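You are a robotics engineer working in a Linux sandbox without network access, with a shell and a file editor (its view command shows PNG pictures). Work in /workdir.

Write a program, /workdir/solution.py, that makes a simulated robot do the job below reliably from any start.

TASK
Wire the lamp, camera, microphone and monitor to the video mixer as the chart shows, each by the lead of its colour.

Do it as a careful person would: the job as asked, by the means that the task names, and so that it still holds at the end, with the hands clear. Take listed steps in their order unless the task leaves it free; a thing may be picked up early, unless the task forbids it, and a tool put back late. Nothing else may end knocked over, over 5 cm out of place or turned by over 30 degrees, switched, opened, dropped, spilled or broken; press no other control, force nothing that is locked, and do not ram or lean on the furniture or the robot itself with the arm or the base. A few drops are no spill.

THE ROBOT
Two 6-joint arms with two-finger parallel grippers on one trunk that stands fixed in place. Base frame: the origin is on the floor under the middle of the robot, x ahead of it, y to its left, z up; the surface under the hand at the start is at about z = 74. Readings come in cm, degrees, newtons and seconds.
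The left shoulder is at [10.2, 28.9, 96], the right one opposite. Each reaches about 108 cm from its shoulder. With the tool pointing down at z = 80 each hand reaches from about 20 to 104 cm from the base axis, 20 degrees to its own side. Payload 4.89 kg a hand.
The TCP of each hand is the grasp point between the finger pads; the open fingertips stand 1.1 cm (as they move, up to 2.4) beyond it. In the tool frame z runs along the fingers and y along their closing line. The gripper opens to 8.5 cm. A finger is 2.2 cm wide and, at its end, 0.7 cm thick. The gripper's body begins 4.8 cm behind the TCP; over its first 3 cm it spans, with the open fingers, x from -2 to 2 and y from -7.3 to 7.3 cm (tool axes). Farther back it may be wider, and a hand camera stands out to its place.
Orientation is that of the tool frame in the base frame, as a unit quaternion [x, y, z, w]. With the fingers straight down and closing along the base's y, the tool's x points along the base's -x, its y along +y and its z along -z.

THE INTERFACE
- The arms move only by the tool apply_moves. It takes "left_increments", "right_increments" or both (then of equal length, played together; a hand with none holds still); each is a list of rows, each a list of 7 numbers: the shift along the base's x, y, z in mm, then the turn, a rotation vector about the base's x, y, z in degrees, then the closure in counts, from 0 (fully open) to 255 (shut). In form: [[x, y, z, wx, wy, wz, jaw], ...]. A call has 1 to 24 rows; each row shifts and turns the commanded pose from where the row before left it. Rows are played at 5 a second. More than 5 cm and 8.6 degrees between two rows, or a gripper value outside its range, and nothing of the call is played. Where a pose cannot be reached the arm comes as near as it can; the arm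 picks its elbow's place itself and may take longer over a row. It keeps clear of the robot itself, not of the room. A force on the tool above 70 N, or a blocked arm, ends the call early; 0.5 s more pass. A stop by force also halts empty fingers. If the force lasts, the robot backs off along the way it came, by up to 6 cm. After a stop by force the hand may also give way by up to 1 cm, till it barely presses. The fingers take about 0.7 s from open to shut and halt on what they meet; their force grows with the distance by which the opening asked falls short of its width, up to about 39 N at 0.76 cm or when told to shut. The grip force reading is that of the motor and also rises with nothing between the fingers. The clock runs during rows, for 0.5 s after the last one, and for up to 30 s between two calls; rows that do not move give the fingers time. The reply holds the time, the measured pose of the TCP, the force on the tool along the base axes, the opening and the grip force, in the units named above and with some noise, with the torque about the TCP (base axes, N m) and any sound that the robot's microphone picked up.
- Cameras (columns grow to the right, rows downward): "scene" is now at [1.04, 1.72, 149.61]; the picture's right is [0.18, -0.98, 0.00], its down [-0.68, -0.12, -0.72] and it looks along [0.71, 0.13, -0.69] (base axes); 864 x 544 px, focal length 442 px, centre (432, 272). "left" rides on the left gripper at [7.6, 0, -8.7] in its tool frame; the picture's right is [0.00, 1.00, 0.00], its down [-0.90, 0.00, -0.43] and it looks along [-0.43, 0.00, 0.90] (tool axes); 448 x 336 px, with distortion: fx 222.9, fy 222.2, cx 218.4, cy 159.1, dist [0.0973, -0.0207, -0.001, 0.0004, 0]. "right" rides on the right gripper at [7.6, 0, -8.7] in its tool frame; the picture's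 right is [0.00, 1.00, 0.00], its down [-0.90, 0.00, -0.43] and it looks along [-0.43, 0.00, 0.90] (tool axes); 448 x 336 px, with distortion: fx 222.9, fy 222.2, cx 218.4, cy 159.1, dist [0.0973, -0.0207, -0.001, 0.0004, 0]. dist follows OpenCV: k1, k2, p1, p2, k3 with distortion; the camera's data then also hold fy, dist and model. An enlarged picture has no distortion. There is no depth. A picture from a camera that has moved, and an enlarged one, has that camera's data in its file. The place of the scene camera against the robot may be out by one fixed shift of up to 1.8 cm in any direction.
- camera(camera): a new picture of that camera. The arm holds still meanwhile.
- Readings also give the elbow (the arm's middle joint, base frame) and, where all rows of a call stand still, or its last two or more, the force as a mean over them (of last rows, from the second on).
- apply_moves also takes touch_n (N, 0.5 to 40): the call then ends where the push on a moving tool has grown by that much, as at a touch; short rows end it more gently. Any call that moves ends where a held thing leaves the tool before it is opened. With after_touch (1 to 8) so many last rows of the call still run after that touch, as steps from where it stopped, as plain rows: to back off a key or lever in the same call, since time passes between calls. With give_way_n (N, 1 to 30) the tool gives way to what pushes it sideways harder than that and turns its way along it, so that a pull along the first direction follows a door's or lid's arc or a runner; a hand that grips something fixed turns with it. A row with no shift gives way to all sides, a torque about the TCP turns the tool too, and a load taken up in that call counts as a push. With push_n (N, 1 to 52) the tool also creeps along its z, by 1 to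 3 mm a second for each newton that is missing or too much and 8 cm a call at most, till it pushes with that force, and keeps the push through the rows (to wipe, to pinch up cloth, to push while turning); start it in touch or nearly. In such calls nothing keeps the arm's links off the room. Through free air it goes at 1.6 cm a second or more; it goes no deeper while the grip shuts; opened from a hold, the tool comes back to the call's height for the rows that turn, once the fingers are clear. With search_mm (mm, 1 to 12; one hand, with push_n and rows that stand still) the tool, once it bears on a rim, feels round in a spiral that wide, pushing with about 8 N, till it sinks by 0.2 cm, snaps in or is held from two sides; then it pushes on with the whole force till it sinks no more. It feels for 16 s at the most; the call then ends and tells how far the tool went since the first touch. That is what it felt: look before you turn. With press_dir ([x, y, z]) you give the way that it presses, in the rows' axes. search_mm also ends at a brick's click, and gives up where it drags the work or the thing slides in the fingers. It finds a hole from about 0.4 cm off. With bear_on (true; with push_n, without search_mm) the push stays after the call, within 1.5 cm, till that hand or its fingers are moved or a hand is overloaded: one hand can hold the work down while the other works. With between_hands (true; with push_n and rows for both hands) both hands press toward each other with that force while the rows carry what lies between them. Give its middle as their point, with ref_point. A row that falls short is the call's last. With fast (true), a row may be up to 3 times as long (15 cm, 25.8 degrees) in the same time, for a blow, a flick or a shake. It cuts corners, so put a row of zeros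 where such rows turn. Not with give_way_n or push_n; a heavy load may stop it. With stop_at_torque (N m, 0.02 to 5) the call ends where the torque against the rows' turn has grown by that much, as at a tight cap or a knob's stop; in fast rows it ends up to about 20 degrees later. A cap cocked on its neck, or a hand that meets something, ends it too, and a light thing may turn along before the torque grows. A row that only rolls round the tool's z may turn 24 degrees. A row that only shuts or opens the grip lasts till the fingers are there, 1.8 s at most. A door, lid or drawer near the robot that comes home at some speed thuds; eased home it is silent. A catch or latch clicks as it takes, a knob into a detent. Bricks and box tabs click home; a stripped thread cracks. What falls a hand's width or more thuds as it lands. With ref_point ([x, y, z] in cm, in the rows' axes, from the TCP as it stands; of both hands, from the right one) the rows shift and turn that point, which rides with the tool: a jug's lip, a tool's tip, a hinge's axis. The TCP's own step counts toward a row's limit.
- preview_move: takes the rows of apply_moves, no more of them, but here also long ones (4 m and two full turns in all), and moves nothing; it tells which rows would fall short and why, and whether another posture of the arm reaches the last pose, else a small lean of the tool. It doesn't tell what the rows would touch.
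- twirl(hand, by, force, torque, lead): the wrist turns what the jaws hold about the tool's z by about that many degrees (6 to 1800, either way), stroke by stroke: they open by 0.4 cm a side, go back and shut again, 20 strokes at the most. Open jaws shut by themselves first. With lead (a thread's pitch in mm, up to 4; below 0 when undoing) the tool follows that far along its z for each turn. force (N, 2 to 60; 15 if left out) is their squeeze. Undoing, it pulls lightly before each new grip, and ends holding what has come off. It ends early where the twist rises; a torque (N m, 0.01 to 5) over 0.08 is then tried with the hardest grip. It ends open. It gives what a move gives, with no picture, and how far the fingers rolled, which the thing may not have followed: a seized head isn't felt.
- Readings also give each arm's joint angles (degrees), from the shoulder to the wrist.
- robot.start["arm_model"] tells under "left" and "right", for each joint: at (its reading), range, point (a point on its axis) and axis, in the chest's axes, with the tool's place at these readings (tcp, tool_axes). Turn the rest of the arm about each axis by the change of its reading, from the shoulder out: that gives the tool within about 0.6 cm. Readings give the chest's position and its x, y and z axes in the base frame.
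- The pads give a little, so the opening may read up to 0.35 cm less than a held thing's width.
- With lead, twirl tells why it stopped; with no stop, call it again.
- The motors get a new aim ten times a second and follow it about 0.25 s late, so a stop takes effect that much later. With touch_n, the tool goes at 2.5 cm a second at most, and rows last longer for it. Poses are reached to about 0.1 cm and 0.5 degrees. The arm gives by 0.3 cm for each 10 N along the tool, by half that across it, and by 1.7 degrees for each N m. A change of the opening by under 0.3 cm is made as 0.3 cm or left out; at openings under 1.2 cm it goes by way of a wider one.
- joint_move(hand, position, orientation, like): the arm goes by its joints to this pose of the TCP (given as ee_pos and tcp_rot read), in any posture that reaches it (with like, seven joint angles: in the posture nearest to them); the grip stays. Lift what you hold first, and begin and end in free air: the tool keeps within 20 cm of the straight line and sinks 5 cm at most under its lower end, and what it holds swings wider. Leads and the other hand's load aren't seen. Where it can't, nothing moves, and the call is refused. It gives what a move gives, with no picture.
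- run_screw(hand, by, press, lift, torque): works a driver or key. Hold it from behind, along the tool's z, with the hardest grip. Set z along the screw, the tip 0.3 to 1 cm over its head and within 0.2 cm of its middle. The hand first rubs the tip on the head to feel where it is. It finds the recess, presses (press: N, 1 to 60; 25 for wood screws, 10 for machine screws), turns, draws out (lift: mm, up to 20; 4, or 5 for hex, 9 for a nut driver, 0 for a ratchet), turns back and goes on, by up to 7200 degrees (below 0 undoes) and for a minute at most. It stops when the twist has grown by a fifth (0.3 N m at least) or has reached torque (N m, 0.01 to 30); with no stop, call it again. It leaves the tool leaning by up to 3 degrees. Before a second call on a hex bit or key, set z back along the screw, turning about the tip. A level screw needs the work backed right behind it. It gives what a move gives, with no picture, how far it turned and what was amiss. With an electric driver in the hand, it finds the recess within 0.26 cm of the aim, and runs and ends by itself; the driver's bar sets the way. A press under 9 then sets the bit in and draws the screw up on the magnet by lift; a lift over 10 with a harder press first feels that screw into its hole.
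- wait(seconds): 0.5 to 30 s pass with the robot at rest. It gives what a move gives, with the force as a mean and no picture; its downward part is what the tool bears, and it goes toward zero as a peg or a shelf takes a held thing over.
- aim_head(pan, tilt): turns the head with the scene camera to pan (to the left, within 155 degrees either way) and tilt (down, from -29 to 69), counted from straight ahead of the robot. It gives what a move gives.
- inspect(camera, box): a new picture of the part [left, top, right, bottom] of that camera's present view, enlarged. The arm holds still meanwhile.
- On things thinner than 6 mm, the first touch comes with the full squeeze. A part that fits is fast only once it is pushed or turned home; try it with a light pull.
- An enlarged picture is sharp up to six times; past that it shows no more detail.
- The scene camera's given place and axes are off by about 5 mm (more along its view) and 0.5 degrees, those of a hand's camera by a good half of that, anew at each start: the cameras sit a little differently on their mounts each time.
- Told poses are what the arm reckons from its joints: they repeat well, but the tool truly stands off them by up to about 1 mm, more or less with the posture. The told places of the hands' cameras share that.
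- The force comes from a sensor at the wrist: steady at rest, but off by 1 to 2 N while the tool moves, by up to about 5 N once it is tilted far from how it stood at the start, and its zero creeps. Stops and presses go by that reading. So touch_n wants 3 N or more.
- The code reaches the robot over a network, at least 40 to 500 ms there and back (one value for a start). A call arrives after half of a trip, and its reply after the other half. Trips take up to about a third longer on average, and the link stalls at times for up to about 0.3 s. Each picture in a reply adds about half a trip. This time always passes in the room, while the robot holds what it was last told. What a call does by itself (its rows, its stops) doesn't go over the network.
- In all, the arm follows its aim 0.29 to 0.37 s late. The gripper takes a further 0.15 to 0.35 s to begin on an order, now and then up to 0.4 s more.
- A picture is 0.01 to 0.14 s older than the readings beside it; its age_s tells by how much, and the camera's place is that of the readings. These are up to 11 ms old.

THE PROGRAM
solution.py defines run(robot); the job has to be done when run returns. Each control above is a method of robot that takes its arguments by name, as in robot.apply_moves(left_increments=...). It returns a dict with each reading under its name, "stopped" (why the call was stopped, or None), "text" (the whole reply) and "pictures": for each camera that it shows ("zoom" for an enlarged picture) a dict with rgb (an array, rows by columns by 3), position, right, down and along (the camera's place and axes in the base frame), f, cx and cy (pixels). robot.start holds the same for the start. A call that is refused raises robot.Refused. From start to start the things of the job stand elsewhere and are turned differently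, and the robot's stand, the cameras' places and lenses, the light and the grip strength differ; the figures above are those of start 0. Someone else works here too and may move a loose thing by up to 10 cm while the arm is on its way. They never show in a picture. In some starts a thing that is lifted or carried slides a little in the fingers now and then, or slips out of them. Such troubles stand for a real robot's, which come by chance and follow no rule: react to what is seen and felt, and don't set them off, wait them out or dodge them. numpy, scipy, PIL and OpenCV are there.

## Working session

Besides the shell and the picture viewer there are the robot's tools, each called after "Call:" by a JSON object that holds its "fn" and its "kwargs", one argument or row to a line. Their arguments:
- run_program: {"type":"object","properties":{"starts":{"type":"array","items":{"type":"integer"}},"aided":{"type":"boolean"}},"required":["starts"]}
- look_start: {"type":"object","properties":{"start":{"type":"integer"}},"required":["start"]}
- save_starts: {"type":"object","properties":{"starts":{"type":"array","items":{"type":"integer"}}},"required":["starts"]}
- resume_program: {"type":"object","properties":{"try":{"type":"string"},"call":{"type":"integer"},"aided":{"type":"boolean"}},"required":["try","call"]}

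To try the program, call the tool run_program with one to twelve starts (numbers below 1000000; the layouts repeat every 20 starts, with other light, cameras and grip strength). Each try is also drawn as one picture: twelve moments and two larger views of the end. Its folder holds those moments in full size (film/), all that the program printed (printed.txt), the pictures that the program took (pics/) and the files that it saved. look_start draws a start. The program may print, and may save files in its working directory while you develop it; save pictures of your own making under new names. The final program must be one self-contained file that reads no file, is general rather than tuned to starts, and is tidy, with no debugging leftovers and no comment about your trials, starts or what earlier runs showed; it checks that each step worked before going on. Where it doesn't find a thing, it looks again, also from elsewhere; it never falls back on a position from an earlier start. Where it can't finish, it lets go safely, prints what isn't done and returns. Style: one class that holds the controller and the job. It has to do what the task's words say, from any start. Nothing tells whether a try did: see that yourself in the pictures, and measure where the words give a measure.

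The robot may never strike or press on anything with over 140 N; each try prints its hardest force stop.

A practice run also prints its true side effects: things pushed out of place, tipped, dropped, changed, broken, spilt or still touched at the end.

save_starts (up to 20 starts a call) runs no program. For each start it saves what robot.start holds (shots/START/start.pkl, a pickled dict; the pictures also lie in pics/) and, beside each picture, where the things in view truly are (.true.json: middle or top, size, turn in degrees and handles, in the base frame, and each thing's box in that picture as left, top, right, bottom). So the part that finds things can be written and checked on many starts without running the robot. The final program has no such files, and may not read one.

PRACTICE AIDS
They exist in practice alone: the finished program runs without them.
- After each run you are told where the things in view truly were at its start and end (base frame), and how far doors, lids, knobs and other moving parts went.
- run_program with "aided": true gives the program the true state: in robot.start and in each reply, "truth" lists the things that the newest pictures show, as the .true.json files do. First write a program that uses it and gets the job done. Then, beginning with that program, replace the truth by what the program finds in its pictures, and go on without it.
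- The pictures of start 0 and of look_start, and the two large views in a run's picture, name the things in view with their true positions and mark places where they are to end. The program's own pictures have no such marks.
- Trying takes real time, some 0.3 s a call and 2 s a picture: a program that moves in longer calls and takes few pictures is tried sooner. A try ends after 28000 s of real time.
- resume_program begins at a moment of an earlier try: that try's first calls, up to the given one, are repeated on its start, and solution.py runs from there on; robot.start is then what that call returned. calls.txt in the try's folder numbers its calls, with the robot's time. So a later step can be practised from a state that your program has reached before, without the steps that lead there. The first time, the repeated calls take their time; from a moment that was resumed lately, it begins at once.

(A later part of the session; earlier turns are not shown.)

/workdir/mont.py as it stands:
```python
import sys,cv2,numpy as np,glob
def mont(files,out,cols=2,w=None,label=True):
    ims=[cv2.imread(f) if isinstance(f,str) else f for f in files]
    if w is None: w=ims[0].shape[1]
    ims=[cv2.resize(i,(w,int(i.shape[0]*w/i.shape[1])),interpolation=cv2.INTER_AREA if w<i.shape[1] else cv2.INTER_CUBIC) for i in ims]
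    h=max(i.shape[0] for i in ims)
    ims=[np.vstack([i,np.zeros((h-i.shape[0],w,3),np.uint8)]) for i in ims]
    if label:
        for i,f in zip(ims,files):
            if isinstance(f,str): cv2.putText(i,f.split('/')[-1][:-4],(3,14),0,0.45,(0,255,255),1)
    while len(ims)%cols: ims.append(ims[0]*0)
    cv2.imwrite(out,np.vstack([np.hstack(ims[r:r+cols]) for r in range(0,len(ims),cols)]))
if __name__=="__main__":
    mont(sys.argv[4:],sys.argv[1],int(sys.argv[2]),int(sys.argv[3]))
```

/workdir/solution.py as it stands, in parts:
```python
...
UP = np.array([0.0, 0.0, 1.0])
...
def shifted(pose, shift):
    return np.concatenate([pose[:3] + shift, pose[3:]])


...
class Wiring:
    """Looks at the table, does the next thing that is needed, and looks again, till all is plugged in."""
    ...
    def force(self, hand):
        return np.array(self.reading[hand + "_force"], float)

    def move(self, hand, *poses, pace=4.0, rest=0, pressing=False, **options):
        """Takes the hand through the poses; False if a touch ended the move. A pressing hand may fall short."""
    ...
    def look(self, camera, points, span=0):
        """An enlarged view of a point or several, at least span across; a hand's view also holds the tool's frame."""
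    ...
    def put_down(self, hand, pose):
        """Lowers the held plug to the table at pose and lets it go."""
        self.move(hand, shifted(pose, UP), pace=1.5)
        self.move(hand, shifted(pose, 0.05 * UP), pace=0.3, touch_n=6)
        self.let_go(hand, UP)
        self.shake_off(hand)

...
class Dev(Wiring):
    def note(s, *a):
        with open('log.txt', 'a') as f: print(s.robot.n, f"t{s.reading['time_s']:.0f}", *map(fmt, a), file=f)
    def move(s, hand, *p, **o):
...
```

```bash
cd /workdir && sed -n 331,640p src/g_act.py
```

```text
                       partial(self.connect, word, in_mixer, end.plug, grip))

    def whim(self, word):
        """A random cost that grows with a lead's setbacks, so that a failed choice is not made for ever."""
        return self.dice.uniform(0, self.setbacks[word])

    # ------------------------------------------------------------ laying a plug ready

    def dragging_grips(self, word, end, leans, skews):
        """The grips with which a plug can be pulled over the table."""
        crowded = end.crowded or end.attempts
        for skew, toward_tip, lean, hand in product(skews, (True, False), leans, self.hands_for(end.plug)):
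            grip = Grip(hand, toward_tip, lean, OVER_CABLES if crowded or abs(skew) > 45 else 0.2, skew)
            if not self.hemmed_in(word, grip, end.plug) and self.grip_gap(grip, end.plug) > (0.15 if skew else 0.5):
                yield grip

    def within_span(self, word, place, spare=0.0):
        """Whether a place is near enough to where a lead is plugged in."""
        return all(length(place[:3] - socket) < self.LEAD_SPAN - spare for socket in self.filled_sockets(word))

    def littered(self, word, start, goal):
        """For what length other leads lie in the way of something dragged from start to goal."""
        line = np.linspace(start[:3], goal[:3], 20)
        return np.mean(self.cell_value(self.leads[word].clear, line) < 2) * length(goal[:3] - start[:3])

    def resting_spots(self, word, end):
        """Where a loose end could be dragged to: the plug's pose, how the lead would lie, and the drag's cost."""
        for distance, direction in product((5, 8, 11, 14, 18, 23), range(80, 281, 20)):
            spot = np.array([*(end.plug[:3] + distance * heading(direction)), direction, 0])
            if self.cell_value(self.room, spot) > 4 and self.within_span(word, spot):
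                cost = (0.03 * distance + abs(direction - 180) / 150 + abs(wrap(direction - end.plug[3])) / 150
                        + 0.1 * self.littered(word, end.plug, spot) + snag(end, spot) + 0.3 * self.whim(word))
                yield spot, drawn(end.cable, spot), cost

    def plan_shifts(self, word, in_mixer=None):
        """The best way, if any, to drag a plug so that its lead can be plugged in, or just lies tidier."""
        ends, options = self.leads[word].ends, []
        loose = [0, -1][:len(ends)]
        for end, other in zip(ends, ends[::-1]) if self.shifts[word] < 6 else ():
            grips = list(self.dragging_grips(word, end, (0, -20, 20, -35, 35), (0, 35, -35, 65, -65, 90)))
            if not grips:
                continue
            if end.attempts > 1:
                self.dice.shuffle(grips)
            effort = (1 + 1.5 * self.shifts[word] + 1.5 * end.crowded + end.attempts ** 2 / 2
                      + abs(grips[0].skew) / 25 + self.whim(word))
            present = self.disorder(word, end.cable, loose)
            other_ready = in_mixer is False and other is not end and any(self.plugging_grips(word, False, other.plug))
            for spot, cable, cost in self.resting_spots(word, end):
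                cost, disorder = cost + effort, self.disorder(word, cable, loose)
                if in_mixer is not None:
                    cost += 0.4 * disorder
                    options.append((cost + self.connection_cost(word, in_mixer, end, cable), end, grips, spot, True))
                elif self.overlap(word, cable) < self.overlap(word, end.cable) - 0.7:
                    options.append((cost + 4.5 + 1.5 * (disorder - present), end, grips, spot, False))
                if other_ready and length(cable[-1] - other.plug[:2]) < 2:
                    cost += 5 * other.crowded + self.connection_cost(word, False, other, cable[::-1])
                    options.append((cost, end, grips, spot, False))
        for cost, end, grips, spot, for_socket in sorted(options, key=lambda option: option[0]):
            if not for_socket or any(self.plugging_grips(word, in_mixer, shifted(spot, (1.5, 0, 0)))):
                for grip in grips[:8]:
                    start, goal = (grip_pose(grip, plug, self.table) for plug in (end.plug, spot))
                    if self.can_drag(grip.hand, start, goal):
                        return [(cost, partial(self.shift, word, end.plug, grip, goal))]
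        return []

    def can_drag(self, hand, start, goal, lift=DRAG_LIFT):
        way = [shifted(start, self.DRAG_LIFT * UP), shifted(goal, lift * UP), goal]
        return abs(start[3] - goal[3]) < 200 and self.clearance(hand, way, 2, 0.1) > 0.1

    def drag(self, hand, goal, lift=DRAG_LIFT, topple=False):
        """Draws what the hand holds to goal, over the other leads, or as far as it follows lightly."""
        self.move(hand, shifted(self.aim[hand], self.DRAG_LIFT * UP), pace=1.0)
        self.move(hand, shifted(goal, lift * UP), pace=1.5, touch_n=4.5)
        rest = shifted(self.aim[hand], UP * (goal[2] - self.aim[hand][2]))
        aslant = [shifted(rolled(rest, angle), 0.8 * UP) for angle in self.dice.permutation((50, -50)) if topple]
        self.put_down(hand, next((pose for pose in aslant if self.clearance(hand, [rest, pose], 3) > 0.3), rest))

    def shift(self, word, plug, grip, goal):
        """Drags a plug elsewhere; a flat one that stands on its edge is laid on its face."""
        self.shifts[word] += 1
        self.take(word, plug, grip)
        self.drag(grip.hand, goal, topple=self.held[grip.hand].width < self.things[word].plug.width - 0.3)

    def edge_distance(self, place):
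        """How far a place is from the table's edge, or from other things than those to be wired."""
        return self.cell_value(self.room, place) + max(0, 10 + self.depth_behind_fronts(place))

    def stranded(self, plug):
        """Whether a plug lies at the table's edge or hangs over it."""
        return self.edge_distance(plug) < 1.5

    def cable_holds(self, word):
        """Places, with the cable's bearing there, where a lead's cable runs straight and by itself."""
        lead = self.leads[word]
        own, every = (self.places(*np.nonzero(seen > 0.5)) for seen in (lead.map, np.maximum(lead.map, lead.others)))
        for place in own[self.cell_value(self.room, own) > 2.5][::25]:
            near = every[length(every - place) < 2.4]
            if len(near) > 60:
                spreads, ways = np.linalg.eigh(np.cov(near.T))
                if spreads[0] < 0.33 ** 2 and spreads[1] > 1.2 ** 2:
                    yield np.array([*near.mean(axis=0), self.table + 0.3, (bearing(ways[:, 1]) + 90) % 180 - 90, 0])

    def outermost_end(self, word):
        """A lead's loose plug that is nearest to the table's edge; for one that does not show, such a bit of cable."""
        lead, sockets = self.leads[word], self.filled_sockets(word)
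        ends = [plug[:3] for plug in lead.plugs]
        if len(ends) + len(sockets) < 2:
            bits = np.insert(self.places(*np.nonzero(lead.map > 0.5))[::10], 2, self.table, axis=1)
            ends += [bit for bit in bits if all(length(bit - socket) > 8 for socket in sockets)]
        return min(ends, key=self.edge_distance, default=None)

    def overhang(self, word):
        """How much of a lead's length does not show on the table."""
        shown = np.uint8((self.leads[word].map > 0.4) & (self.room > 0))
        rims, _ = cv2.findContours(shown, cv2.RETR_LIST, cv2.CHAIN_APPROX_TC89_KCOS)
        return max(0, LEAD_LENGTH + BODY_LENGTH - sum(cv2.arcLength(rim, True) for rim in rims) * self.GRID_CELL / 2)

    def plan_tugs(self, word, only_stranded=False):
        """The best way, if any, to fetch a stranded, hidden or hemmed in plug by its cable, with its cost."""
        end, options = self.outermost_end(word), []
        if self.tugs[word] >= 5 or end is None or (only_stranded and not self.stranded(end)):
            return []
        hanging = 0 if self.edge_distance(end) else self.overhang(word)
        for hold, distance, turn in product(self.cable_holds(word), (6, 9, 12, 15, 18), range(-75, 76, 25)):
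            slack = length(hold[:3] - end) + hanging
            spot = shifted(hold, distance * heading(bearing(hold[:3] - end) + turn))
            inland = (spot[:3] - end) @ unit(hold[:3] - end)
            trailing = spot[:3] - (slack + 2) * unit(spot[:3] - end)
            gain = inland - slack if hanging else self.cell_value(self.room, trailing)
            lift = np.sqrt(np.clip(((slack + 8) ** 2 - inland ** 2) * bool(hanging), self.DRAG_LIFT ** 2, 17 ** 2))
            if self.cell_value(self.room, spot) > 3 and self.within_span(word, spot, min(slack, 18)):
                cost = (0.2 * slack + 0.05 * distance + 0.01 * abs(turn) + 0.1 * self.littered(word, hold, spot)
                        + 2 * self.attempts_at(word, hold) - min(gain, 6))
                options.append((cost + 0.3 * self.whim(word), hold, spot, lift))
        for cost, hold, spot, lift in sorted(options, key=lambda option: option[0]):
            for hand, lean in product(self.hands_for(hold), (0, 20, -20)):
                grip = Grip(hand, False, lean, 0.1)
                start, goal = (grip_pose(grip, place, self.table) for place in (hold, spot))
                if self.grip_gap(grip, hold) > 0.5 and self.can_drag(hand, start, goal, lift):
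                    return [(cost + 30, partial(self.tug, word, hand, start, goal, lift))]
        return []

    def tug(self, word, hand, start, goal, lift):
        """Draws a plug in by its cable, rising by lift so that a hanging one comes right up onto the table."""
        self.tugs[word] += 1
        self.attempts.append((word, start[:2]))
        self.travel(hand, shifted(start, 4 * UP), 2.8)
        self.held[hand] = Record(word=word, taken_at=start, place=np.zeros(3), axes=np.eye(3))
        self.move(hand, start, pace=0.5, rest=1, touch_n=12)
        if self.set_jaw(hand, 0) < 0.1:
            raise RuntimeError(f"the fingers missed the {self.colours[word]} cable")
        self.note('cable', self.reading[hand + "_grip_width"])  #DEV
        self.drag(hand, goal, lift)
        self.shifts[word] = 0

    # ------------------------------------------------------------ freeing a pinned lead

    def tipping_poses(self, name, turn, lean):
        """The hand's way to rock a thing back: clear of it, about to touch, pressing, and at the stroke's end."""
        axes = about_z(self.poses[name][3])
        place, press, stroke = self.things[name].tipping @ axes.T
        pose = np.array([*(self.poses[name][:3] + place), self.poses[name][3] + turn, lean, 0])
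        pose = shifted(pose, -fingertip(pose, press))
        return [shifted(pose, shift) for shift in (-3 * unit(press), -0.6 * unit(press), press, press + stroke)]

    def plan_freeings(self, word, skews):
        """The ways for one hand to pull a lead out while the other rocks what stands on it, with their costs."""
        lead = self.leads[word]
        for end, plug in zip(lead.ends, lead.plugs):
            names = sorted(lead.pinned_by, key=lambda name: abs(self.poses[name][1] - plug[1])
                           - self.things[name].boxes[0, 1, 1])
            for grip in self.dragging_grips(word, end, (-20, -35, -48, 0, 30), skews):
                pose = grip_pose(grip, plug, self.table)
                goal = grip_pose(grip, np.array([plug[0] - 18, *plug[1:3], 180, 0]), self.table)
                if abs(goal[3] - pose[3]) > 150 or self.clearance(grip.hand, [pose, goal], 2) < 0.5:
                    continue
                balls = arm_balls(grip.hand, pose, 2)[0]
                merits, stances = zip(*(self.tipping_stance(OTHER[grip.hand], name, balls) for name in names))
                if all(stances):
                    cost = (2 * end.crowded + (not grip.toward_tip) + 0.02 * abs(grip.lean + 20)
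                            - min(merits) - 0.05 * self.depth_behind_fronts(plug) + 0.4 * self.littered(word, pose, goal))
                    yield cost + self.whim(word), partial(self.free, word, plug, grip, stances)

    def tipping_stance(self, hand, name, others):
        """The best way to hold the hand that rocks a thing, clear of the other arm's balls, and its merit."""
        best = -np.inf, None
        for turn, lean in product((0, -20, 20, -40, 40, -60, 60), (20, 8, 32) if name == "MIXER" else (20, 5, 35, 50, 65)):
            poses = self.tipping_poses(name, turn, lean)
            if arm_balls(hand, poses[-1], 0) is not None and self.clearance(hand, poses[:2], 0) > 0.2:
                gap = ball_gap(arm_balls(hand, poses[0], 0)[0], others) - 2.5
                merit = min(gap, 3.0) - 0.02 * abs(turn) - 0.02 * abs(lean - 20)
                if gap > 0 and merit > best[0]:
                    best = merit, (name, turn, lean)
        return best

    def free(self, word, plug, grip, stances):
        """Draws a lead out from under the things on it, rocking each back in turn."""
        hand, helper = grip.hand, OTHER[grip.hand]
        self.freeings[word] += 1
        for name, *_ in stances:
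            self.sight(helper, name)
        self.park(helper)
        self.take(word, plug, grip)
        lift = self.DRAG_LIFT if self.littered(word, shifted(plug, (-2, 0, 0)), shifted(plug, (-22, 0, 0))) else 0.4
        self.move(hand, shifted(self.aim[hand], lift * UP), pace=1.0)
        for count, (name, *stance) in enumerate(stances):
            clear, near, pressing, tipped = self.tipping_poses(name, *stance)
            self.travel(helper, clear, 0, (14, 20, 26, 34))
            self.move(helper, near, pace=1.0)
            self.move(helper, pressing, pace=0.3, pressing=True)
            self.note('pressing', name, self.force(helper))  #DEV
            self.move(helper, tipped, pace=0.3, pressing=True)
            self.note('tipped', name, self.force(helper))  #DEV
            self.look('scene', self.poses[name][:3], 50)  #DEV
            spot = np.array([plug[0] - 16 - 8 * count + 4 * (len(stances) - 1), *plug[1:3], 180, 0])
            try:
                came = self.move(hand, shifted(grip_pose(grip, spot, self.table), lift * UP), pace=1.0, touch_n=9)
                self.note('pulled', came, self.force(hand), self.aim[hand])  #DEV
                self.look('scene', self.poses[name][:3], 50)  #DEV
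                self.move(hand, shifted(self.aim[hand], (0.5 if came else 2, 0, 0)))
            finally:
                self.move(helper, pressing, near, pace=0.3)
                self.move(helper, clear)
        back = next(b for b in range(13) if b == 12 or self.edge_distance(self.aim[hand][:3] + (b, 0, 0)) > 6)
        self.put_down(hand, shifted(self.aim[hand], (back, 0, -lift)))

    # ------------------------------------------------------------ the whole job

    def next_step(self):
        """Loosened, stranded and pinned plugs come first; then the devices, the mixer's far leads and its near ones."""
        for (word, in_mixer), seat in self.home.items():
            if seat.gap > 0.2 and seat.presses < 2:
                return partial(self.press_home, word, in_mixer)
        words = sorted((word for word in self.colours if self.setbacks[word] < self.PATIENCE),
                       key=lambda word: abs(self.ports[word]))
        pinned = [word for word in words if self.leads[word].pinned_by and self.freeings[word] < 4]
        loose = [word for word in words if word not in pinned]
        stages = [[(partial(self.plan_tugs, only_stranded=True), word) for word in words]]
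        stages += [[(partial(self.plan_freeings, skews=skews), word) for word in pinned]
                   for skews in ((0,), (35, -35), (65, -65, 90))]
        for in_mixer, group in ((False, loose), (False, pinned), (True, words[2:]), (True, words[:2])):
            if due := [word for word in group if (word, in_mixer) not in self.home]:
                plans = [partial(plan, in_mixer=in_mixer) for plan in (self.plan_connections, self.plan_shifts)]
                stages.append([*product((*plans, self.plan_tugs), due),
                               *((self.plan_shifts, word) for word in loose if due != [word])])
        for stage in stages:
            options = [(cost + 0.05 * abs(self.ports[word]), action) for plan, word in stage for cost, action in plan(word)]
            self.note('options', *[f'{a.func.__name__[0]}{a.args[0][:3]}:{c:.1f}' for c, a in options])  #DEV
            if options:
                return min(options, key=lambda option: option[0])[1]
        return None

    def recover(self):
        """Lays whatever a hand holds back on the table."""
        for hand, hold in self.held.items():
            if hold is None:
                continue
            with suppress(RuntimeError):
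                if self.reading[hand + "_grip_width"] > 0.3 and length(self.aim[hand][:3] - hold.taken_at[:3]) > 2.6:
                    self.carry(hand, shifted(hold.taken_at, 3 * UP), self.aim[hand][2] - self.table)
                    self.put_down(hand, hold.taken_at)
            for _ in range(3):
                with suppress(RuntimeError):
                    if self.held[hand]:
                        self.move(hand, shifted(self.aim[hand], 0.3 * UP))
                        self.let_go(hand, UP)
                        self.shake_off(hand)

    def work(self):
        for _ in range(self.MOST_STEPS):
            word = None
            try:
                if not self.oriented:
                    self.get_bearings()
                if self.checkpoint(): return  #DEV
                self.survey()
                action = self.next_step()
                if action is None:
                    return
                self.note('STEP', action.func.__name__, *action.args)  #DEV
                word = action.args[0]
                action()
            except RuntimeError as trouble:
                print(f"Setback with the {word} lead: {trouble}" if word else f"Setback: {trouble}")
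                self.note('TROUBLE', trouble)  #DEV
                self.setbacks[word] += 1
                self.recover()
                if self.setbacks[None] > 3:
                    return

    def run(self):
        try:
            self.work()
        except self.robot.Refused as refusal:
            print(f"Stopped: {refusal}")
            self.recover()
        with suppress(RuntimeError):
            self.park()
        missing = [f"{device.word} lead at the {'mixer' if in_mixer else 'device'}"
                   for device in DEVICES for in_mixer in (False, True) if (device.word, in_mixer) not in self.home]
        print("Not plugged in: " + ", ".join(missing) if missing else "All four leads are plugged in.")


def run(robot):
    Wiring(robot).run()
```

```bash
cd /workdir && cat src/e_cable.py; awk '$1>=185 && $1<=310' runs/046_start452/log.txt | cut -c1-220 | grep -v "lead LAMP\|lead MIC\|lead MONITOR" | head -80; ls runs/046_start452 | head -60
```

```text
# ---------------------------------------------------------------- cables
# A cable is a row of points on the table, up to 1 cm apart, from the middle of one plug to that of the other.

LEAD_LENGTH = 41


def completed(trace, end):
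    """A cable from as much of it as could be followed and the place of its other end."""
    points = np.vstack([trace, end[:2]])
    along = np.append(0, np.cumsum(length(np.diff(points, axis=0))))
    return np.column_stack([np.interp(np.linspace(0, along[-1], LEAD_LENGTH + 1), along, row) for row in points.T])


def drawn(cable, place):
    """How a cable will lie once its first point has been drawn to a place."""
    points = (cable @ (1, 1j)).tolist()
    link = abs(points[1] - points[0])
    for first in np.linspace(points[0], complex(*place[:2]), 4)[1:].tolist():
        points[0] = first
        for k in range(1, len(points)):
            step = points[k] - points[k - 1]
            points[k] = points[k - 1] + step / max(1, abs(step) / max(1, link))
    return np.column_stack([np.real(points), np.imag(points)])


def snag(end, place):
    """How badly a loose end, taken to a place, would hook a lead that lies across its cable."""
    if end.covered is None:
        return 0
    crossing = np.append(end.cable[min(end.covered + 2, LEAD_LENGTH)], end.plug[2])
    turn = abs(wrap(bearing(place[:3] - crossing) - bearing(end.plug[:3] - crossing)))
    return ramp(length(place[:3] - crossing) - end.covered, -16, -2) * (1 + 5 * ramp(turn, 50, 110))

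185 t363 weak plug LAMP [73.04 36.55 74.72 261.2 0] 0.24
185 t363 weak plug CAMERA [75.03 25.85 74.72 231.1 0] 0.34
185 t363 weak plug CAMERA [76.09 28.76 74.72 87.53 0] 0.38
185 t363 lead CAMERA ([70.97 26.07 74.72 160.08 0], [66.21 12.94 74.72 160.06 0]) ((None, False), (None, False)) ()
185 t363 weak plug MONITOR [62.46 -17.69 74.72 174.73 0] 0.24
185 t363 options
185 t363 options
185 t363 options
185 t363 options
185 t363 options cCAM:8.6 cLAM:3.8 cLAM:4.2 sCAM:3.4 sLAM:3.8 tCAM:28.4 tLAM:25.7
185 t363 STEP shift CAMERA [70.97 26.07 74.72 160.08 0] <left True 0 0.20 0 0> [60.64 22.31 76.72 20 -0 0]
189 t376 pick CAMERA <left True 0 0.20 0 0> [0.04 0 0 0.24 0] propped [0.05 -0.02 -0.14 -0 -0.39] 0.00 0.56
201 t397 fingers 0
205 t401 weak plug LAMP [72.99 36.39 74.72 260.89 0] 0.24
205 t401 weak plug CAMERA [63.33 24.86 74.72 290.32 0] 0.22
205 t401 lead CAMERA ([60.64 22.52 74.72 199.81 0], [66.04 12.95 74.72 174.87 0]) ((None, False), (None, False)) ()
205 t401 weak plug MONITOR [62.46 -17.69 74.72 174.75 0] 0.24
205 t401 options
205 t401 options
205 t401 options
205 t401 options
205 t401 options cCAM:3.7 cCAM:1.4 cLAM:3.9 cLAM:4.2 sCAM:3.6 sLAM:3.9 tCAM:26.0 tLAM:25.7
205 t401 STEP connect CAMERA False [66.04 12.95 74.72 174.87 0] <left False 20 0.15 0 0>
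207 t411 sight CAMERA [75.55 28.6 77.12 -2] [-0.04 0 0 0.02] 0.86
212 t421 pick CAMERA <left False 20 0.15 0 0> [0.12 -0.09 0 0.13 0] propped [-0.08 0.01 -0.08 -0.17 0.71] 0.00 0.54
218 t430 held 2.09 [0.14 -0.01 0 0 0] 0.30 [0.08 -0 2.3] [-1.4 0.1 1.8]
221 t440 slide [0 0 0 0 0] 0.30
223 t442 socket CAMERA False [0 0 0] 0.86
225 t445 try 0 0 0.00
229 t450 snap 0.32:7 0.51:9 0.62:13 1.03:9 [-8.5 0.7 8.1] [0 0.1 -0.33]
236 t458 weak plug LAMP [73.04 36.47 74.72 261.36 0] 0.24
236 t458 weak plug CAMERA [44.07 24.52 74.72 182.91 0] 0.26
236 t458 lead CAMERA () () ()
236 t458 weak plug MONITOR [62.46 -17.69 74.72 174.73 0] 0.24
236 t458 options tCAM:28.3
236 t458 STEP tug CAMERA left [53.33 28.44 76.62 5.35 0 0] [70.5 23.04 76.62 5.35 0 0] 7.91
239 t469 cable 0.28
246 t482 fingers 0
251 t487 weak plug LAMP [72.99 36.41 74.72 260.8 0] 0.24
251 t487 weak plug CAMERA [42.91 22.76 74.72 149.88 0] 0.24
251 t487 lead CAMERA () () ()
251 t487 weak plug MONITOR [62.46 -17.7 74.72 174.74 0] 0.24
251 t487 options tCAM:26.7
251 t487 STEP tug CAMERA left [51.34 26.9 76.62 5.2 0 0] [62.59 31.08 76.62 5.2 0 0] 4.49
254 t499 cable 0.32
261 t510 fingers 0
265 t514 weak plug LAMP [73.21 37.26 74.72 264.84 0] 0.21
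265 t514 weak plug CAMERA [44.09 24.84 74.72 149.9 0] 0.29
265 t514 lead CAMERA ([44.09 24.84 74.72 149.9 0]) ((None, False)) ()
265 t514 weak plug MONITOR [62.46 -17.69 74.72 174.76 0] 0.24
265 t514 options tCAM:28.1
265 t514 STEP tug CAMERA left [56.13 29.2 76.62 -2.12 0 0] [64.59 32.26 76.62 -2.12 0 0] 8.89
268 t525 cable 0.28
275 t536 fingers 0
279 t540 weak plug LAMP [73.2 37.26 74.72 264.85 0] 0.21
279 t540 weak plug CAMERA [43.92 26.1 74.72 222.16 0] 0.20
279 t540 lead CAMERA () () ()
279 t540 weak plug MONITOR [62.45 -17.7 74.72 174.73 0] 0.24
279 t540 options tCAM:27.5
279 t540 STEP tug CAMERA left [53.55 31.02 76.62 -0.86 0 0] [67.18 24.74 76.62 -0.86 0 0] 8.72
282 t552 cable 0.28
289 t563 fingers 0
293 t567 weak plug LAMP [73.21 37.25 74.72 264.74 0] 0.21
293 t567 weak plug CAMERA [43.6 25.35 74.72 202.92 0] 0.17
293 t567 lead CAMERA () () ()
293 t567 weak plug MONITOR [62.45 -17.69 74.72 174.72 0] 0.24
293 t567 options tCAM:28.3
293 t567 STEP tug CAMERA left [58.03 30.01 76.85 1.9 20 0] [69.48 26.42 76.85 1.9 20 0] 9.51
296 t578 cable 0.24
303 t588 fingers 0
307 t592 weak plug LAMP [73.22 37.27 74.72 265.11 0] 0.21
307 t592 weak plug CAMERA [43.63 26.1 74.72 174.4 0] 0.24
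307 t592 lead CAMERA () () ()
307 t592 weak plug MONITOR [62.46 -17.7 74.72 174.76 0] 0.24
307 t592 options
307 t592 options
307 t592 options
307 t592 options
307 t592 options cLAM:6.5 cLAM:10.0 sLAM:7.7 tLAM:26.0
307 t592 STEP connect LAMP False [64.76 51.65 74.72 135.59 0] <left False 12 0.15 0 0>
calls.txt
film
film.png
log.txt
moves.txt
pics
printed.txt
solution.py
state_0032.pkl
state_0063.pkl
state_0097.pkl
state_0131.pkl
state_0151.pkl
state_0181.pkl
state_0201.pkl
state_0232.pkl
state_0246.pkl
state_0261.pkl
state_0275.pkl
state_0289.pkl
state_0303.pkl
state_0332.pkl
state_0366.pkl
state_0386.pkl
state_0418.pkl
state_0452.pkl
sv_0035.jpg
sv_0068.jpg
sv_0103.jpg
sv_0135.jpg
sv_0155.jpg
sv_0185.jpg
sv_0205.jpg
sv_0236.jpg
sv_0251.jpg
sv_0265.jpg
sv_0279.jpg
sv_0293.jpg
sv_0307.jpg
sv_0336.jpg
sv_0370.jpg
sv_0390.jpg
sv_0422.jpg
sv_0456.jpg
```

```bash
cd /workdir && R=runs/046_start452; python mont.py my/a.png 2 760 $R/sv_0185.jpg $R/sv_0205.jpg $R/sv_0236.jpg $R/sv_0251.jpg $R/sv_0265.jpg $R/sv_0279.jpg; awk '$1>=236 && $1<=305' $R/moves.txt | cut -c1-200 | head -70
```

```text
237 l [53.3 28.4 80.6 5.4 0 0] dev [0.02 -0.02 -0.01] [0.1 0.2 -0.1] F [0 0 0]
238 l [53.3 28.4 76.6 5.4 0 0] dev [0.06 0.04 0.05] [0.1 -0.1 -0.1] F [-0 0 0]
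239 l [53.3 28.4 76.6 5.4 0 0] dev [-0.05 0.01 -0.04] [0.1 -0.1 -0.1] F [0 0 0]
240 l [53.3 28.4 78.4 5.4 0 0] dev [0 0.02 0] [-0.5 0.2 0.5] F [0 0 -1]
241 l [62.7 25.5 81.8 5.4 0 0] dev [-0.02 -0.07 -0.05] [0 -0.1 -0.1] F [-0 0 -0] stopped in row 8 (left hand): the force on the tool changed by as much as was asked; the commanded pose now lies on the
242 l [62.7 25.5 77.6 5.4 0 0] dev [-0 0.07 0.02] [0 -0.1 -0.1] F [0 0 0]
243 l [62.7 25.5 76.7 5.4 0 0] dev [0.01 -0.07 0.02] [0 -0.1 -0.1] F [-0 0 0]
244 l [62.7 25.5 76.7 5.4 0 0] dev [0.01 0.03 0] [-0 0.3 -0.1] F [-0 0 0]
245 l [62.7 25.5 81.7 5.4 0 0] dev [-0.04 0.04 -0.01] [0 -0.1 -0.1] F [-0 0 -1]
247 r [38 -56 103 0 0 0] dev [0.03 -0.02 0.07] [-0.1 -0.3 0.2] F [0 -1 -0]
248 l [38 58 103 0 0 0] dev [0.02 -0.1 0.06] [0.3 -0.1 0] F [0 0 -0]
252 l [51.3 26.9 80.6 5.2 0 0] dev [-0.04 0.03 -0.07] [-0.2 0.1 0.1] F [-0 0 0]
253 l [51.3 26.9 76.6 5.2 0 0] dev [-0.02 0.04 -0.03] [-0.2 0.1 0.1] F [0 0 -0]
254 l [51.3 26.9 76.6 5.2 0 0] dev [0.02 -0.08 0.06] [0.2 0.1 0.1] F [0 0 0]
255 l [51.3 26.9 78.4 5.2 0 0] dev [0.06 0.05 -0.04] [0.2 0.2 0.1] F [0 0 -0]
256 l [57 29 79.8 5.2 0 0] dev [-0.03 0.07 0.02] [-0.2 -0.4 -0.4] F [-0 0 -0] stopped in row 6 (left hand): the force on the tool changed by as much as was asked; the commanded pose now lies on the ro
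257 l [57 29 77.6 5.2 0 0] dev [-0.03 -0.06 0.01] [-0.2 -0.4 0.1] F [-0 0 0]
258 l [57 29 76.7 5.2 0 0] dev [-0.01 -0.02 0] [0.2 0.1 0.1] F [-0 1 1]
259 l [57 29 76.7 5.2 0 0] dev [-0.01 -0.03 0] [0.2 0.1 0.1] F [-0 1 0]
260 l [57 29 81.7 5.2 0 0] dev [0.01 0.07 -0.01] [-0.2 0.1 0.1] F [-0 0 -1]
262 l [38 58 103 0 0 0] dev [-0.01 -0.05 0.06] [0 0 0] F [0 -0 -0]
266 l [56.1 29.2 80.6 -2.1 0 0] dev [-0.04 0.04 -0.04] [0.2 -0.1 -0.2] F [-1 0 0]
267 l [56.1 29.2 76.6 -2.1 0 0] dev [0.02 -0.05 0.01] [-0.3 0.2 -0.2] F [-0 0 0]
268 l [56.1 29.2 76.6 -2.1 0 0] dev [-0.01 0.05 -0.01] [0.2 -0.2 0.3] F [-0 1 -0]
269 l [56.1 29.2 78.4 -2.1 0 0] dev [0.01 -0.05 -0.02] [-0.3 0.2 -0.2] F [0 0 -1]
270 l [60.4 30.7 82 -2.1 0 0] dev [-0.01 0.09 -0.04] [0.3 -0.2 -0.1] F [-2 0 -1] stopped in row 5 (left hand): the force on the tool changed by as much as was asked; the commanded pose now lies on the
271 l [60.4 30.7 77.6 -2.1 0 0] dev [0.04 -0.05 0.06] [-0.3 0.1 0.3] F [-0 0 0]
272 l [60.4 30.7 76.7 -2.1 0 0] dev [-0 -0.05 0.02] [0.3 -0.4 -0.2] F [-0 0 0]
273 l [60.4 30.7 76.7 -2.1 0 0] dev [-0.04 0.03 -0.07] [0.2 0.2 -0.2] F [-0 0 0]
274 l [60.4 30.7 81.7 -2.1 0 0] dev [-0.02 -0.03 0.03] [-0.2 0 0.3] F [-0 0 -1]
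276 l [38 58 103 0 0 0] dev [0.01 -0.04 -0.01] [-0.2 0 -0.1] F [-0 0 -0]
280 l [53.6 31 80.6 -0.9 0 0] dev [-0.01 -0.03 0.1] [0.3 0.2 -0.2] F [-0 1 0]
281 l [53.6 31 76.6 -0.9 0 0] dev [0.05 0.09 -0.06] [-0.2 0 0.4] F [-0 0 0]
282 l [53.6 31 76.6 -0.9 0 0] dev [-0.06 -0.02 0.04] [-0.2 0 -0.2] F [-0 0 -0]
283 l [53.6 31 78.4 -0.9 0 0] dev [0.05 0 0] [0.3 0.1 -0.2] F [-0 0 -1]
284 l [58.9 28.6 81.1 -0.9 0 0] dev [0.02 0.02 -0.08] [-0.1 -0.5 -0.2] F [-2 0 -2] stopped in row 6 (left hand): the force on the tool changed by as much as was asked; the commanded pose now lies on t
285 l [58.9 28.6 77.6 -0.9 0 0] dev [-0.06 -0.01 0.1] [-0.2 0 0.3] F [-0 0 0]
286 l [58.9 28.6 76.7 -0.9 0 0] dev [0.05 0.01 -0.01] [0.3 0.1 -0.2] F [-0 0 0]
287 l [58.9 28.6 76.7 -0.9 0 0] dev [-0.02 -0 0.01] [-0.2 0 0.4] F [0 0 0]
288 l [58.9 28.6 81.7 -0.9 0 0] dev [-0.02 -0.01 -0.04] [0.3 0.1 -0.2] F [-0 0 -1]
290 l [38 58 103 0 0 0] dev [0.01 -0.06 0.02] [-0.5 -0.2 -0.1] F [0 0 0]
294 l [58 30 80.8 1.9 20 0] dev [-0.04 0.05 0.03] [0.1 0.2 -0] F [-0 -1 0]
295 l [58 30 76.8 1.9 20 0] dev [0.04 -0.04 0.08] [0.1 0.2 -0] F [-0 -1 0]
296 l [58 30 76.8 1.9 20 0] dev [0.03 0.07 -0.05] [0.1 0.2 -0] F [-0 -1 0]
297 l [58 30 78.6 1.9 20 0] dev [-0.05 -0.06 -0.04] [-0.2 -0.4 0] F [0 -0 -1]
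298 l [63.2 28.4 82.1 1.9 20 0] dev [0.01 -0.03 -0.03] [0 0.1 -0] F [-2 -0 -1] stopped in row 6 (left hand): the force on the tool changed by as much as was asked; the commanded pose now lies on the r
299 l [63.2 28.4 77.8 1.9 20 0] dev [0.01 0.1 0.04] [0 0.1 -0] F [-1 -0 0]
300 l [63.2 28.4 76.9 1.9 20 0] dev [0.01 -0.02 -0.03] [0 0.2 -0] F [-0 -0 0]
301 l [63.2 28.4 76.9 1.9 20 0] dev [-0.01 -0.02 -0.04] [0.1 -0.3 -0] F [-0 -1 -0]
302 l [63.2 28.4 81.9 1.9 20 0] dev [0 -0.01 0.08] [-0.4 0.1 0.5] F [-0 -1 -1]
304 l [38 58 103 0 0 0] dev [-0.05 -0.03 -0.03] [0.1 -0.2 -0.3] F [-0 -0 0]
```

View /workdir/my/a.png

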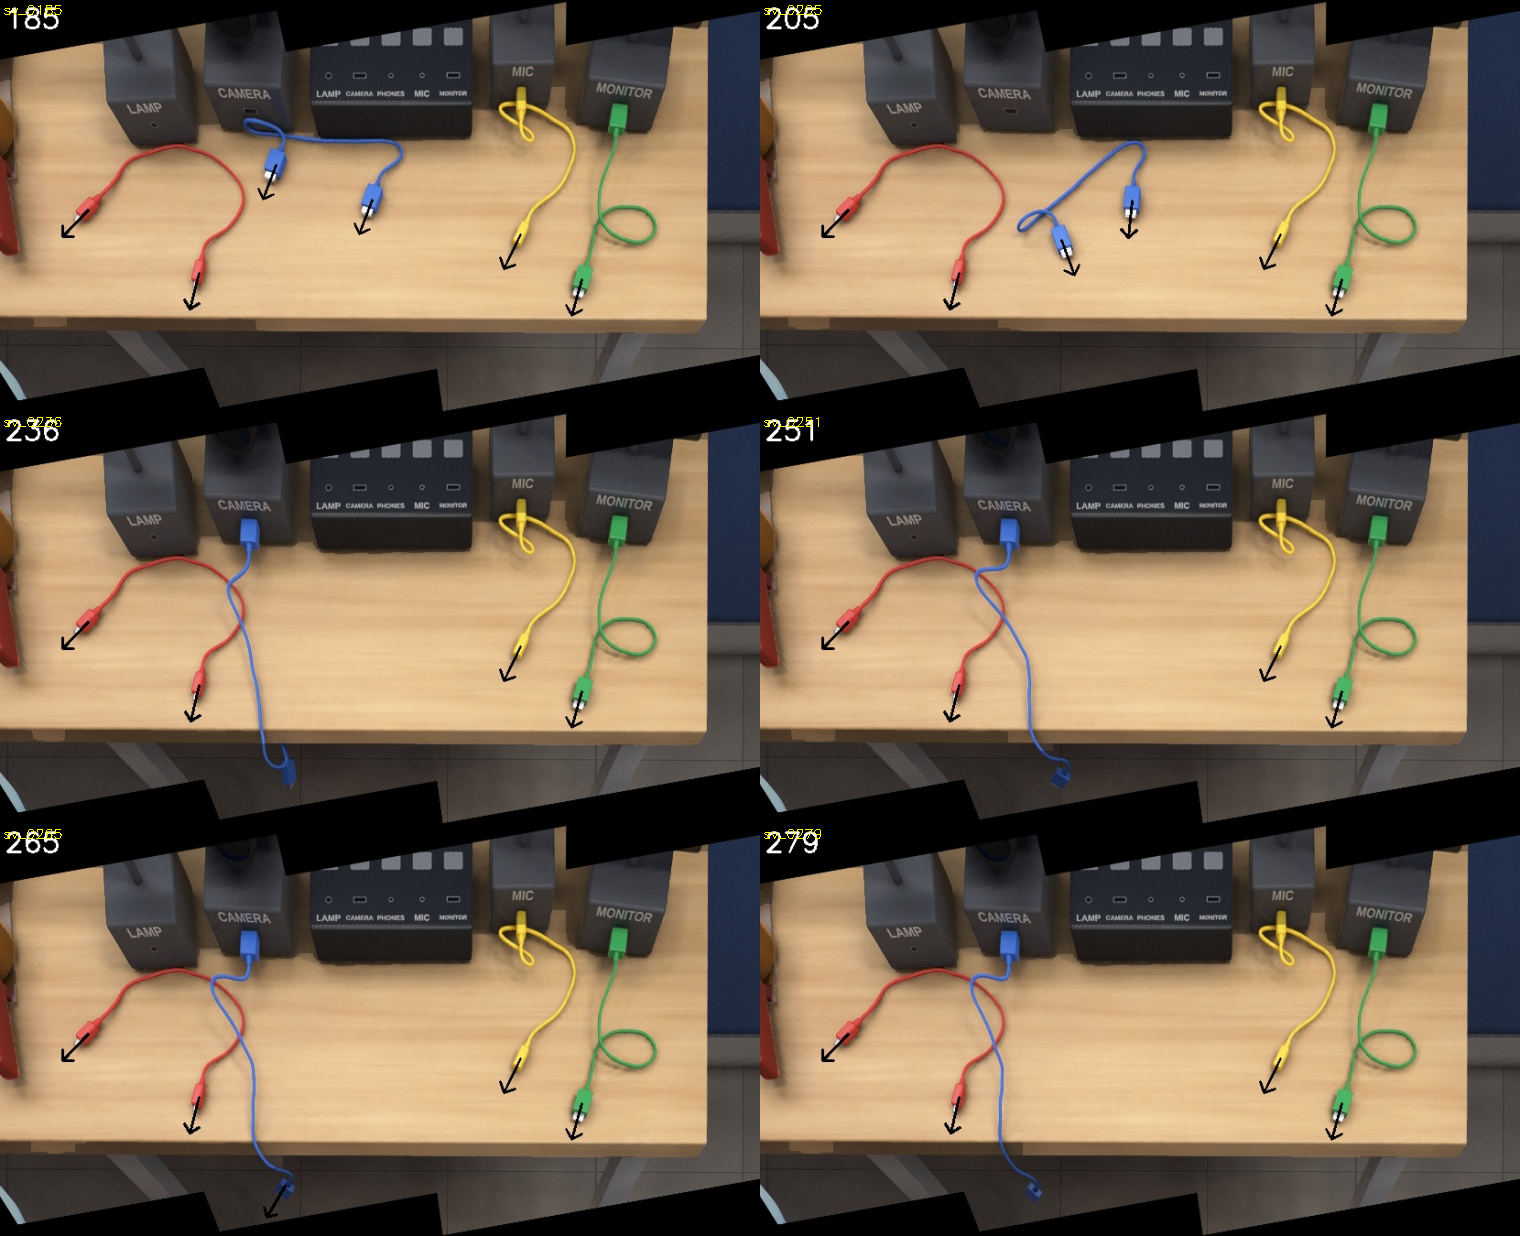

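```bash
cd /workdir && cat build.py | head -80; cat > x_tug.py <<'EOF'

def _drag(self, hand, goal, lift=1.8, topple=False):
    self.move(hand, shifted(self.aim[hand], self.DRAG_LIFT * UP), pace=1.0)
    start = self.aim[hand].copy()
    for pose in np.linspace(start, shifted(goal, lift * UP), 19)[1:]:
        ok = self.move(hand, pose, pace=0.5, touch_n=12, rest=2)
        self.note('pull', ok, self.aim[hand], self.force(hand))
        self.look('scene', np.array([54, 27, 72]), 36)
    self.put_down(hand, shifted(self.aim[hand], UP * (goal[2] - self.aim[hand][2])))
Wiring.drag = _drag
EOF
python build.py state=runs/046_start452/state_0232.pkl extra=x_tug.py stop=2; tail -30 solution.py
```

```text
"""build.py [final] | [stop=N] [state=path]"""
import sys,glob,zlib
src='\n'.join(open(f).read() for f in sorted(glob.glob('/workdir/src/*.py'))).replace('\n\n\n    # ---','\n\n    # ---')
a=dict(x.split('=') for x in sys.argv[1:] if '=' in x)
if 'final' in sys.argv: out=''.join(l for l in src.splitlines(True) if not l.rstrip().endswith('#DEV'))
else:
    st=zlib.compress(open(a['state'],'rb').read()) if 'state' in a else None
    out=src+f"\nSTOP={a.get('stop',0)}\nCALL={int(a['state'][-8:-4]) if st else 0}\nSTATE={st!r}\n"+open('/workdir/dev.py').read()+(open(a['extra']).read() if 'extra' in a else '')
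open('/workdir/solution.py','w').write(out); compile(out,'s','exec')
            for q in (l.vanishing if l.pinned_by else ()): cv2.circle(im, tuple(w.cells(q).astype(int)), 12, (255, 0, 255), 2)
        c, r = w.cells(w.poses['MIXER']).astype(int)
        im = im[max(0, r - 120):r + 330, max(0, c - 430):c + 400].copy()
        cv2.putText(im, str(w.robot.n), (5, 30), 0, 1, (255, 255, 255), 2); cv2.imwrite(f'sv_{w.robot.n:04d}.jpg', im)
    def checkpoint(s):
        d = {k: v for k, v in vars(s).items() if k not in ('robot', 'things', 'leads', 'room', 'get_bearings')}
        d['reading'] = {k: v for k, v in s.reading.items() if k != 'pictures'}
        d['cameras'] = {k: Record(**{**vars(v), 'rgb': None, 'white': np.zeros(v.white.shape, bool)}) for k, v in s.cameras.items()}
        d['home'] = {k: Record(**{a: tuple(b) if a == 'grip' else b for a, b in vars(v).items()}) for k, v in s.home.items()}
        pickle.dump(d, open(f'state_{s.robot.n:04d}.pkl', 'wb'))
        return STOP and s.robot.n > STOP
def run(robot):
    if STATE:
        w = Dev.__new__(Dev); vars(w).update(pickle.loads(__import__('zlib').decompress(STATE))); w.robot = Proxy(robot, CALL)
        w.things = {t.word: t for t in (CHART, MIXER, *DEVICES)}; w.oriented = True; w.leads = {}; w.room = None; vars(w).setdefault('attempts', []); vars(w).setdefault('glare', Counter()); w.home = w.home if isinstance(w.home, dict) else {k: Record(gap=0, presses=9) for k in w.home}
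        for r in w.home.values():
            if hasattr(r, 'grip'): r.grip = Grip(*r.grip)
    else: w = Dev(Proxy(robot, 0))
    try: w.run()
    except Exception: print(traceback.format_exc()[-900:])

def _drag(self, hand, goal, lift=1.8, topple=False):
    self.move(hand, shifted(self.aim[hand], self.DRAG_LIFT * UP), pace=1.0)
    start = self.aim[hand].copy()
    for pose in np.linspace(start, shifted(goal, lift * UP), 19)[1:]:
        ok = self.move(hand, pose, pace=0.5, touch_n=12, rest=2)
        self.note('pull', ok, self.aim[hand], self.force(hand))
        self.look('scene', np.array([54, 27, 72]), 36)
    self.put_down(hand, shifted(self.aim[hand], UP * (goal[2] - self.aim[hand][2])))
Wiring.drag = _drag
```

```bash
cd /workdir && python build.py state=runs/046_start452/state_0232.pkl extra=x_tug.py stop=240
```

```text
(no output)
```

Call:
{"fn": "resume_program", "kwargs": {
  "try": "046_start452",
  "call": 232
}}

```text
start 452: the program ran to its end; ended at 520 s after 50 calls; force stops 0; side effects: none; picture: runs/047_start452/film.png
truly, at the start (base frame, cm): red lead middle [72.3, 39.6, 74.3]; red plug middle [65.4, 49.9, 74.6], turned -112.0 degrees; red plug middle [60.2, 36.9, 74.6], turned -112.0 degrees; blue lead middle [74.1, 19.6, 74.6]; blue plug middle [71.1, 26.0, 74.6], turned -110.0 degrees; blue plug middle [66.4, 12.8, 74.6], turned -110.0 degrees; yellow lead middle [73.2, -3.3, 74.3]; yellow plug middle [61.2, -6.8, 74.6], turned -107.0 degrees; yellow plug middle [65.4, 6.5, 74.6], turned -107.0 degrees; green lead middle [67.6, -18.7, 74.3]; green plug middle [60.3, -28.6, 74.6], turned -71.0 degrees; green plug middle [55.7, -15.4, 74.6], turned -71.0 degrees; video lamp middle [79.4, 41.6,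 84.3], turned -86.0 degrees; video camera middle [81.8, 28.4, 82.0], turned -92.0 degrees; field monitor middle [81.8, -20.7, 83.0], turned -97.0 degrees; desk microphone middle [84.2, -6.9, 84.0], turned -89.0 degrees
truly, at the end (base frame, cm): red lead middle [68.6, 38.2, 74.3]; red plug middle [64.8, 51.6, 74.6], turned -134.0 degrees; red plug middle [56.2, 36.4, 74.6], turned -104.0 degrees; blue lead middle [66.0, 23.6, 76.2]; blue plug middle [55.1, 21.1, 74.6], turned -159.0 degrees; blue plug middle [74.2, 28.6, 77.0], turned 87.0 degrees; yellow lead middle [73.3, -9.7, 75.2]; yellow plug middle [61.3, -7.3, 74.6], turned -115.0 degrees; yellow plug middle [77.3, -7.0, 77.0], turned 91.0 degrees; green lead middle [64.0, -20.1, 75.0]; green plug middle [74.8, -19.8, 77.0], turned 83.0 degrees; green plug middle [55.5, -15.8, 74.6], turned -106.0 degrees
Not plugged in: LAMP lead at the device, LAMP lead at the mixer, CAMERA lead at the mixer, MIC lead at the mixer, MONITOR lead at the mixer
```

```bash
cd /workdir && grep -h "pull\|STEP" runs/047_start452/log.txt | cut -c1-200; ls runs/047_start452/pics | grep png | tail -24 | tr '\n' ' '; python mont.py my/a.png 4 380 $(ls runs/047_start452/pics/*.png | tail -19 | sed -n '1p;4p;7p;8p;9p;10p;11p;12p;13p;14p;16p;18p')
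```

```text
236 t458 STEP tug CAMERA left [53.33 28.44 76.62 5.14 0 0] [70.64 23.51 76.62 5.14 0 0] 8.36
241 t472 pull True [54.29 28.17 78.78 5.14 0 0] [-0.4 0.3 -0.6]
243 t474 pull True [55.25 27.89 79.15 5.14 0 0] [-0.4 0.2 -0.4]
245 t476 pull True [56.22 27.62 79.51 5.14 0 0] [-0.6 0.3 -0.7]
247 t479 pull True [57.18 27.34 79.87 5.14 0 0] [-0.6 0.4 -0.7]
249 t481 pull True [58.14 27.07 80.24 5.14 0 0] [-0.7 0.2 -0.7]
251 t483 pull True [59.1 26.8 80.6 5.14 0 0] [-1 0.2 -0.4]
253 t485 pull True [60.06 26.52 80.97 5.14 0 0] [-0.8 0.1 -0.5]
255 t487 pull True [61.02 26.25 81.33 5.14 0 0] [-0.8 0.3 -0.9]
257 t489 pull True [61.99 25.97 81.7 5.14 0 0] [-1.5 0.7 -0.9]
259 t491 pull True [62.95 25.7 82.06 5.14 0 0] [-0.5 0.2 -0.2]
261 t493 pull True [63.91 25.43 82.42 5.14 0 0] [-1.1 0.4 -0.7]
263 t495 pull True [64.87 25.15 82.79 5.14 0 0] [-0.7 0.4 -0.5]
265 t498 pull True [65.83 24.88 83.15 5.14 0 0] [-0.7 0.3 -0.3]
267 t500 pull True [66.79 24.6 83.52 5.14 0 0] [-0.7 0.2 -0.1]
269 t502 pull True [67.76 24.33 83.88 5.14 0 0] [-0.4 0.2 -0.4]
271 t504 pull True [68.72 24.06 84.25 5.14 0 0] [-0.8 0.7 -0.5]
273 t506 pull True [69.68 23.78 84.61 5.14 0 0] [-0.5 0.3 -0.5]
275 t508 pull True [70.64 23.51 84.98 5.14 0 0] [-0.5 0.3 -0.4]
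271_zoom.png 272_zoom.png 273_zoom.png 280_zoom.png 282_zoom.png 284_zoom.png 286_zoom.png 288_zoom.png 290_zoom.png 292_zoom.png 294_zoom.png 296_zoom.png 299_zoom.png 301_zoom.png 303_zoom.png 305_zoom.png 307_zoom.png 309_zoom.png 311_zoom.png 313_zoom.png 315_zoom.png 320_zoom.png 
```

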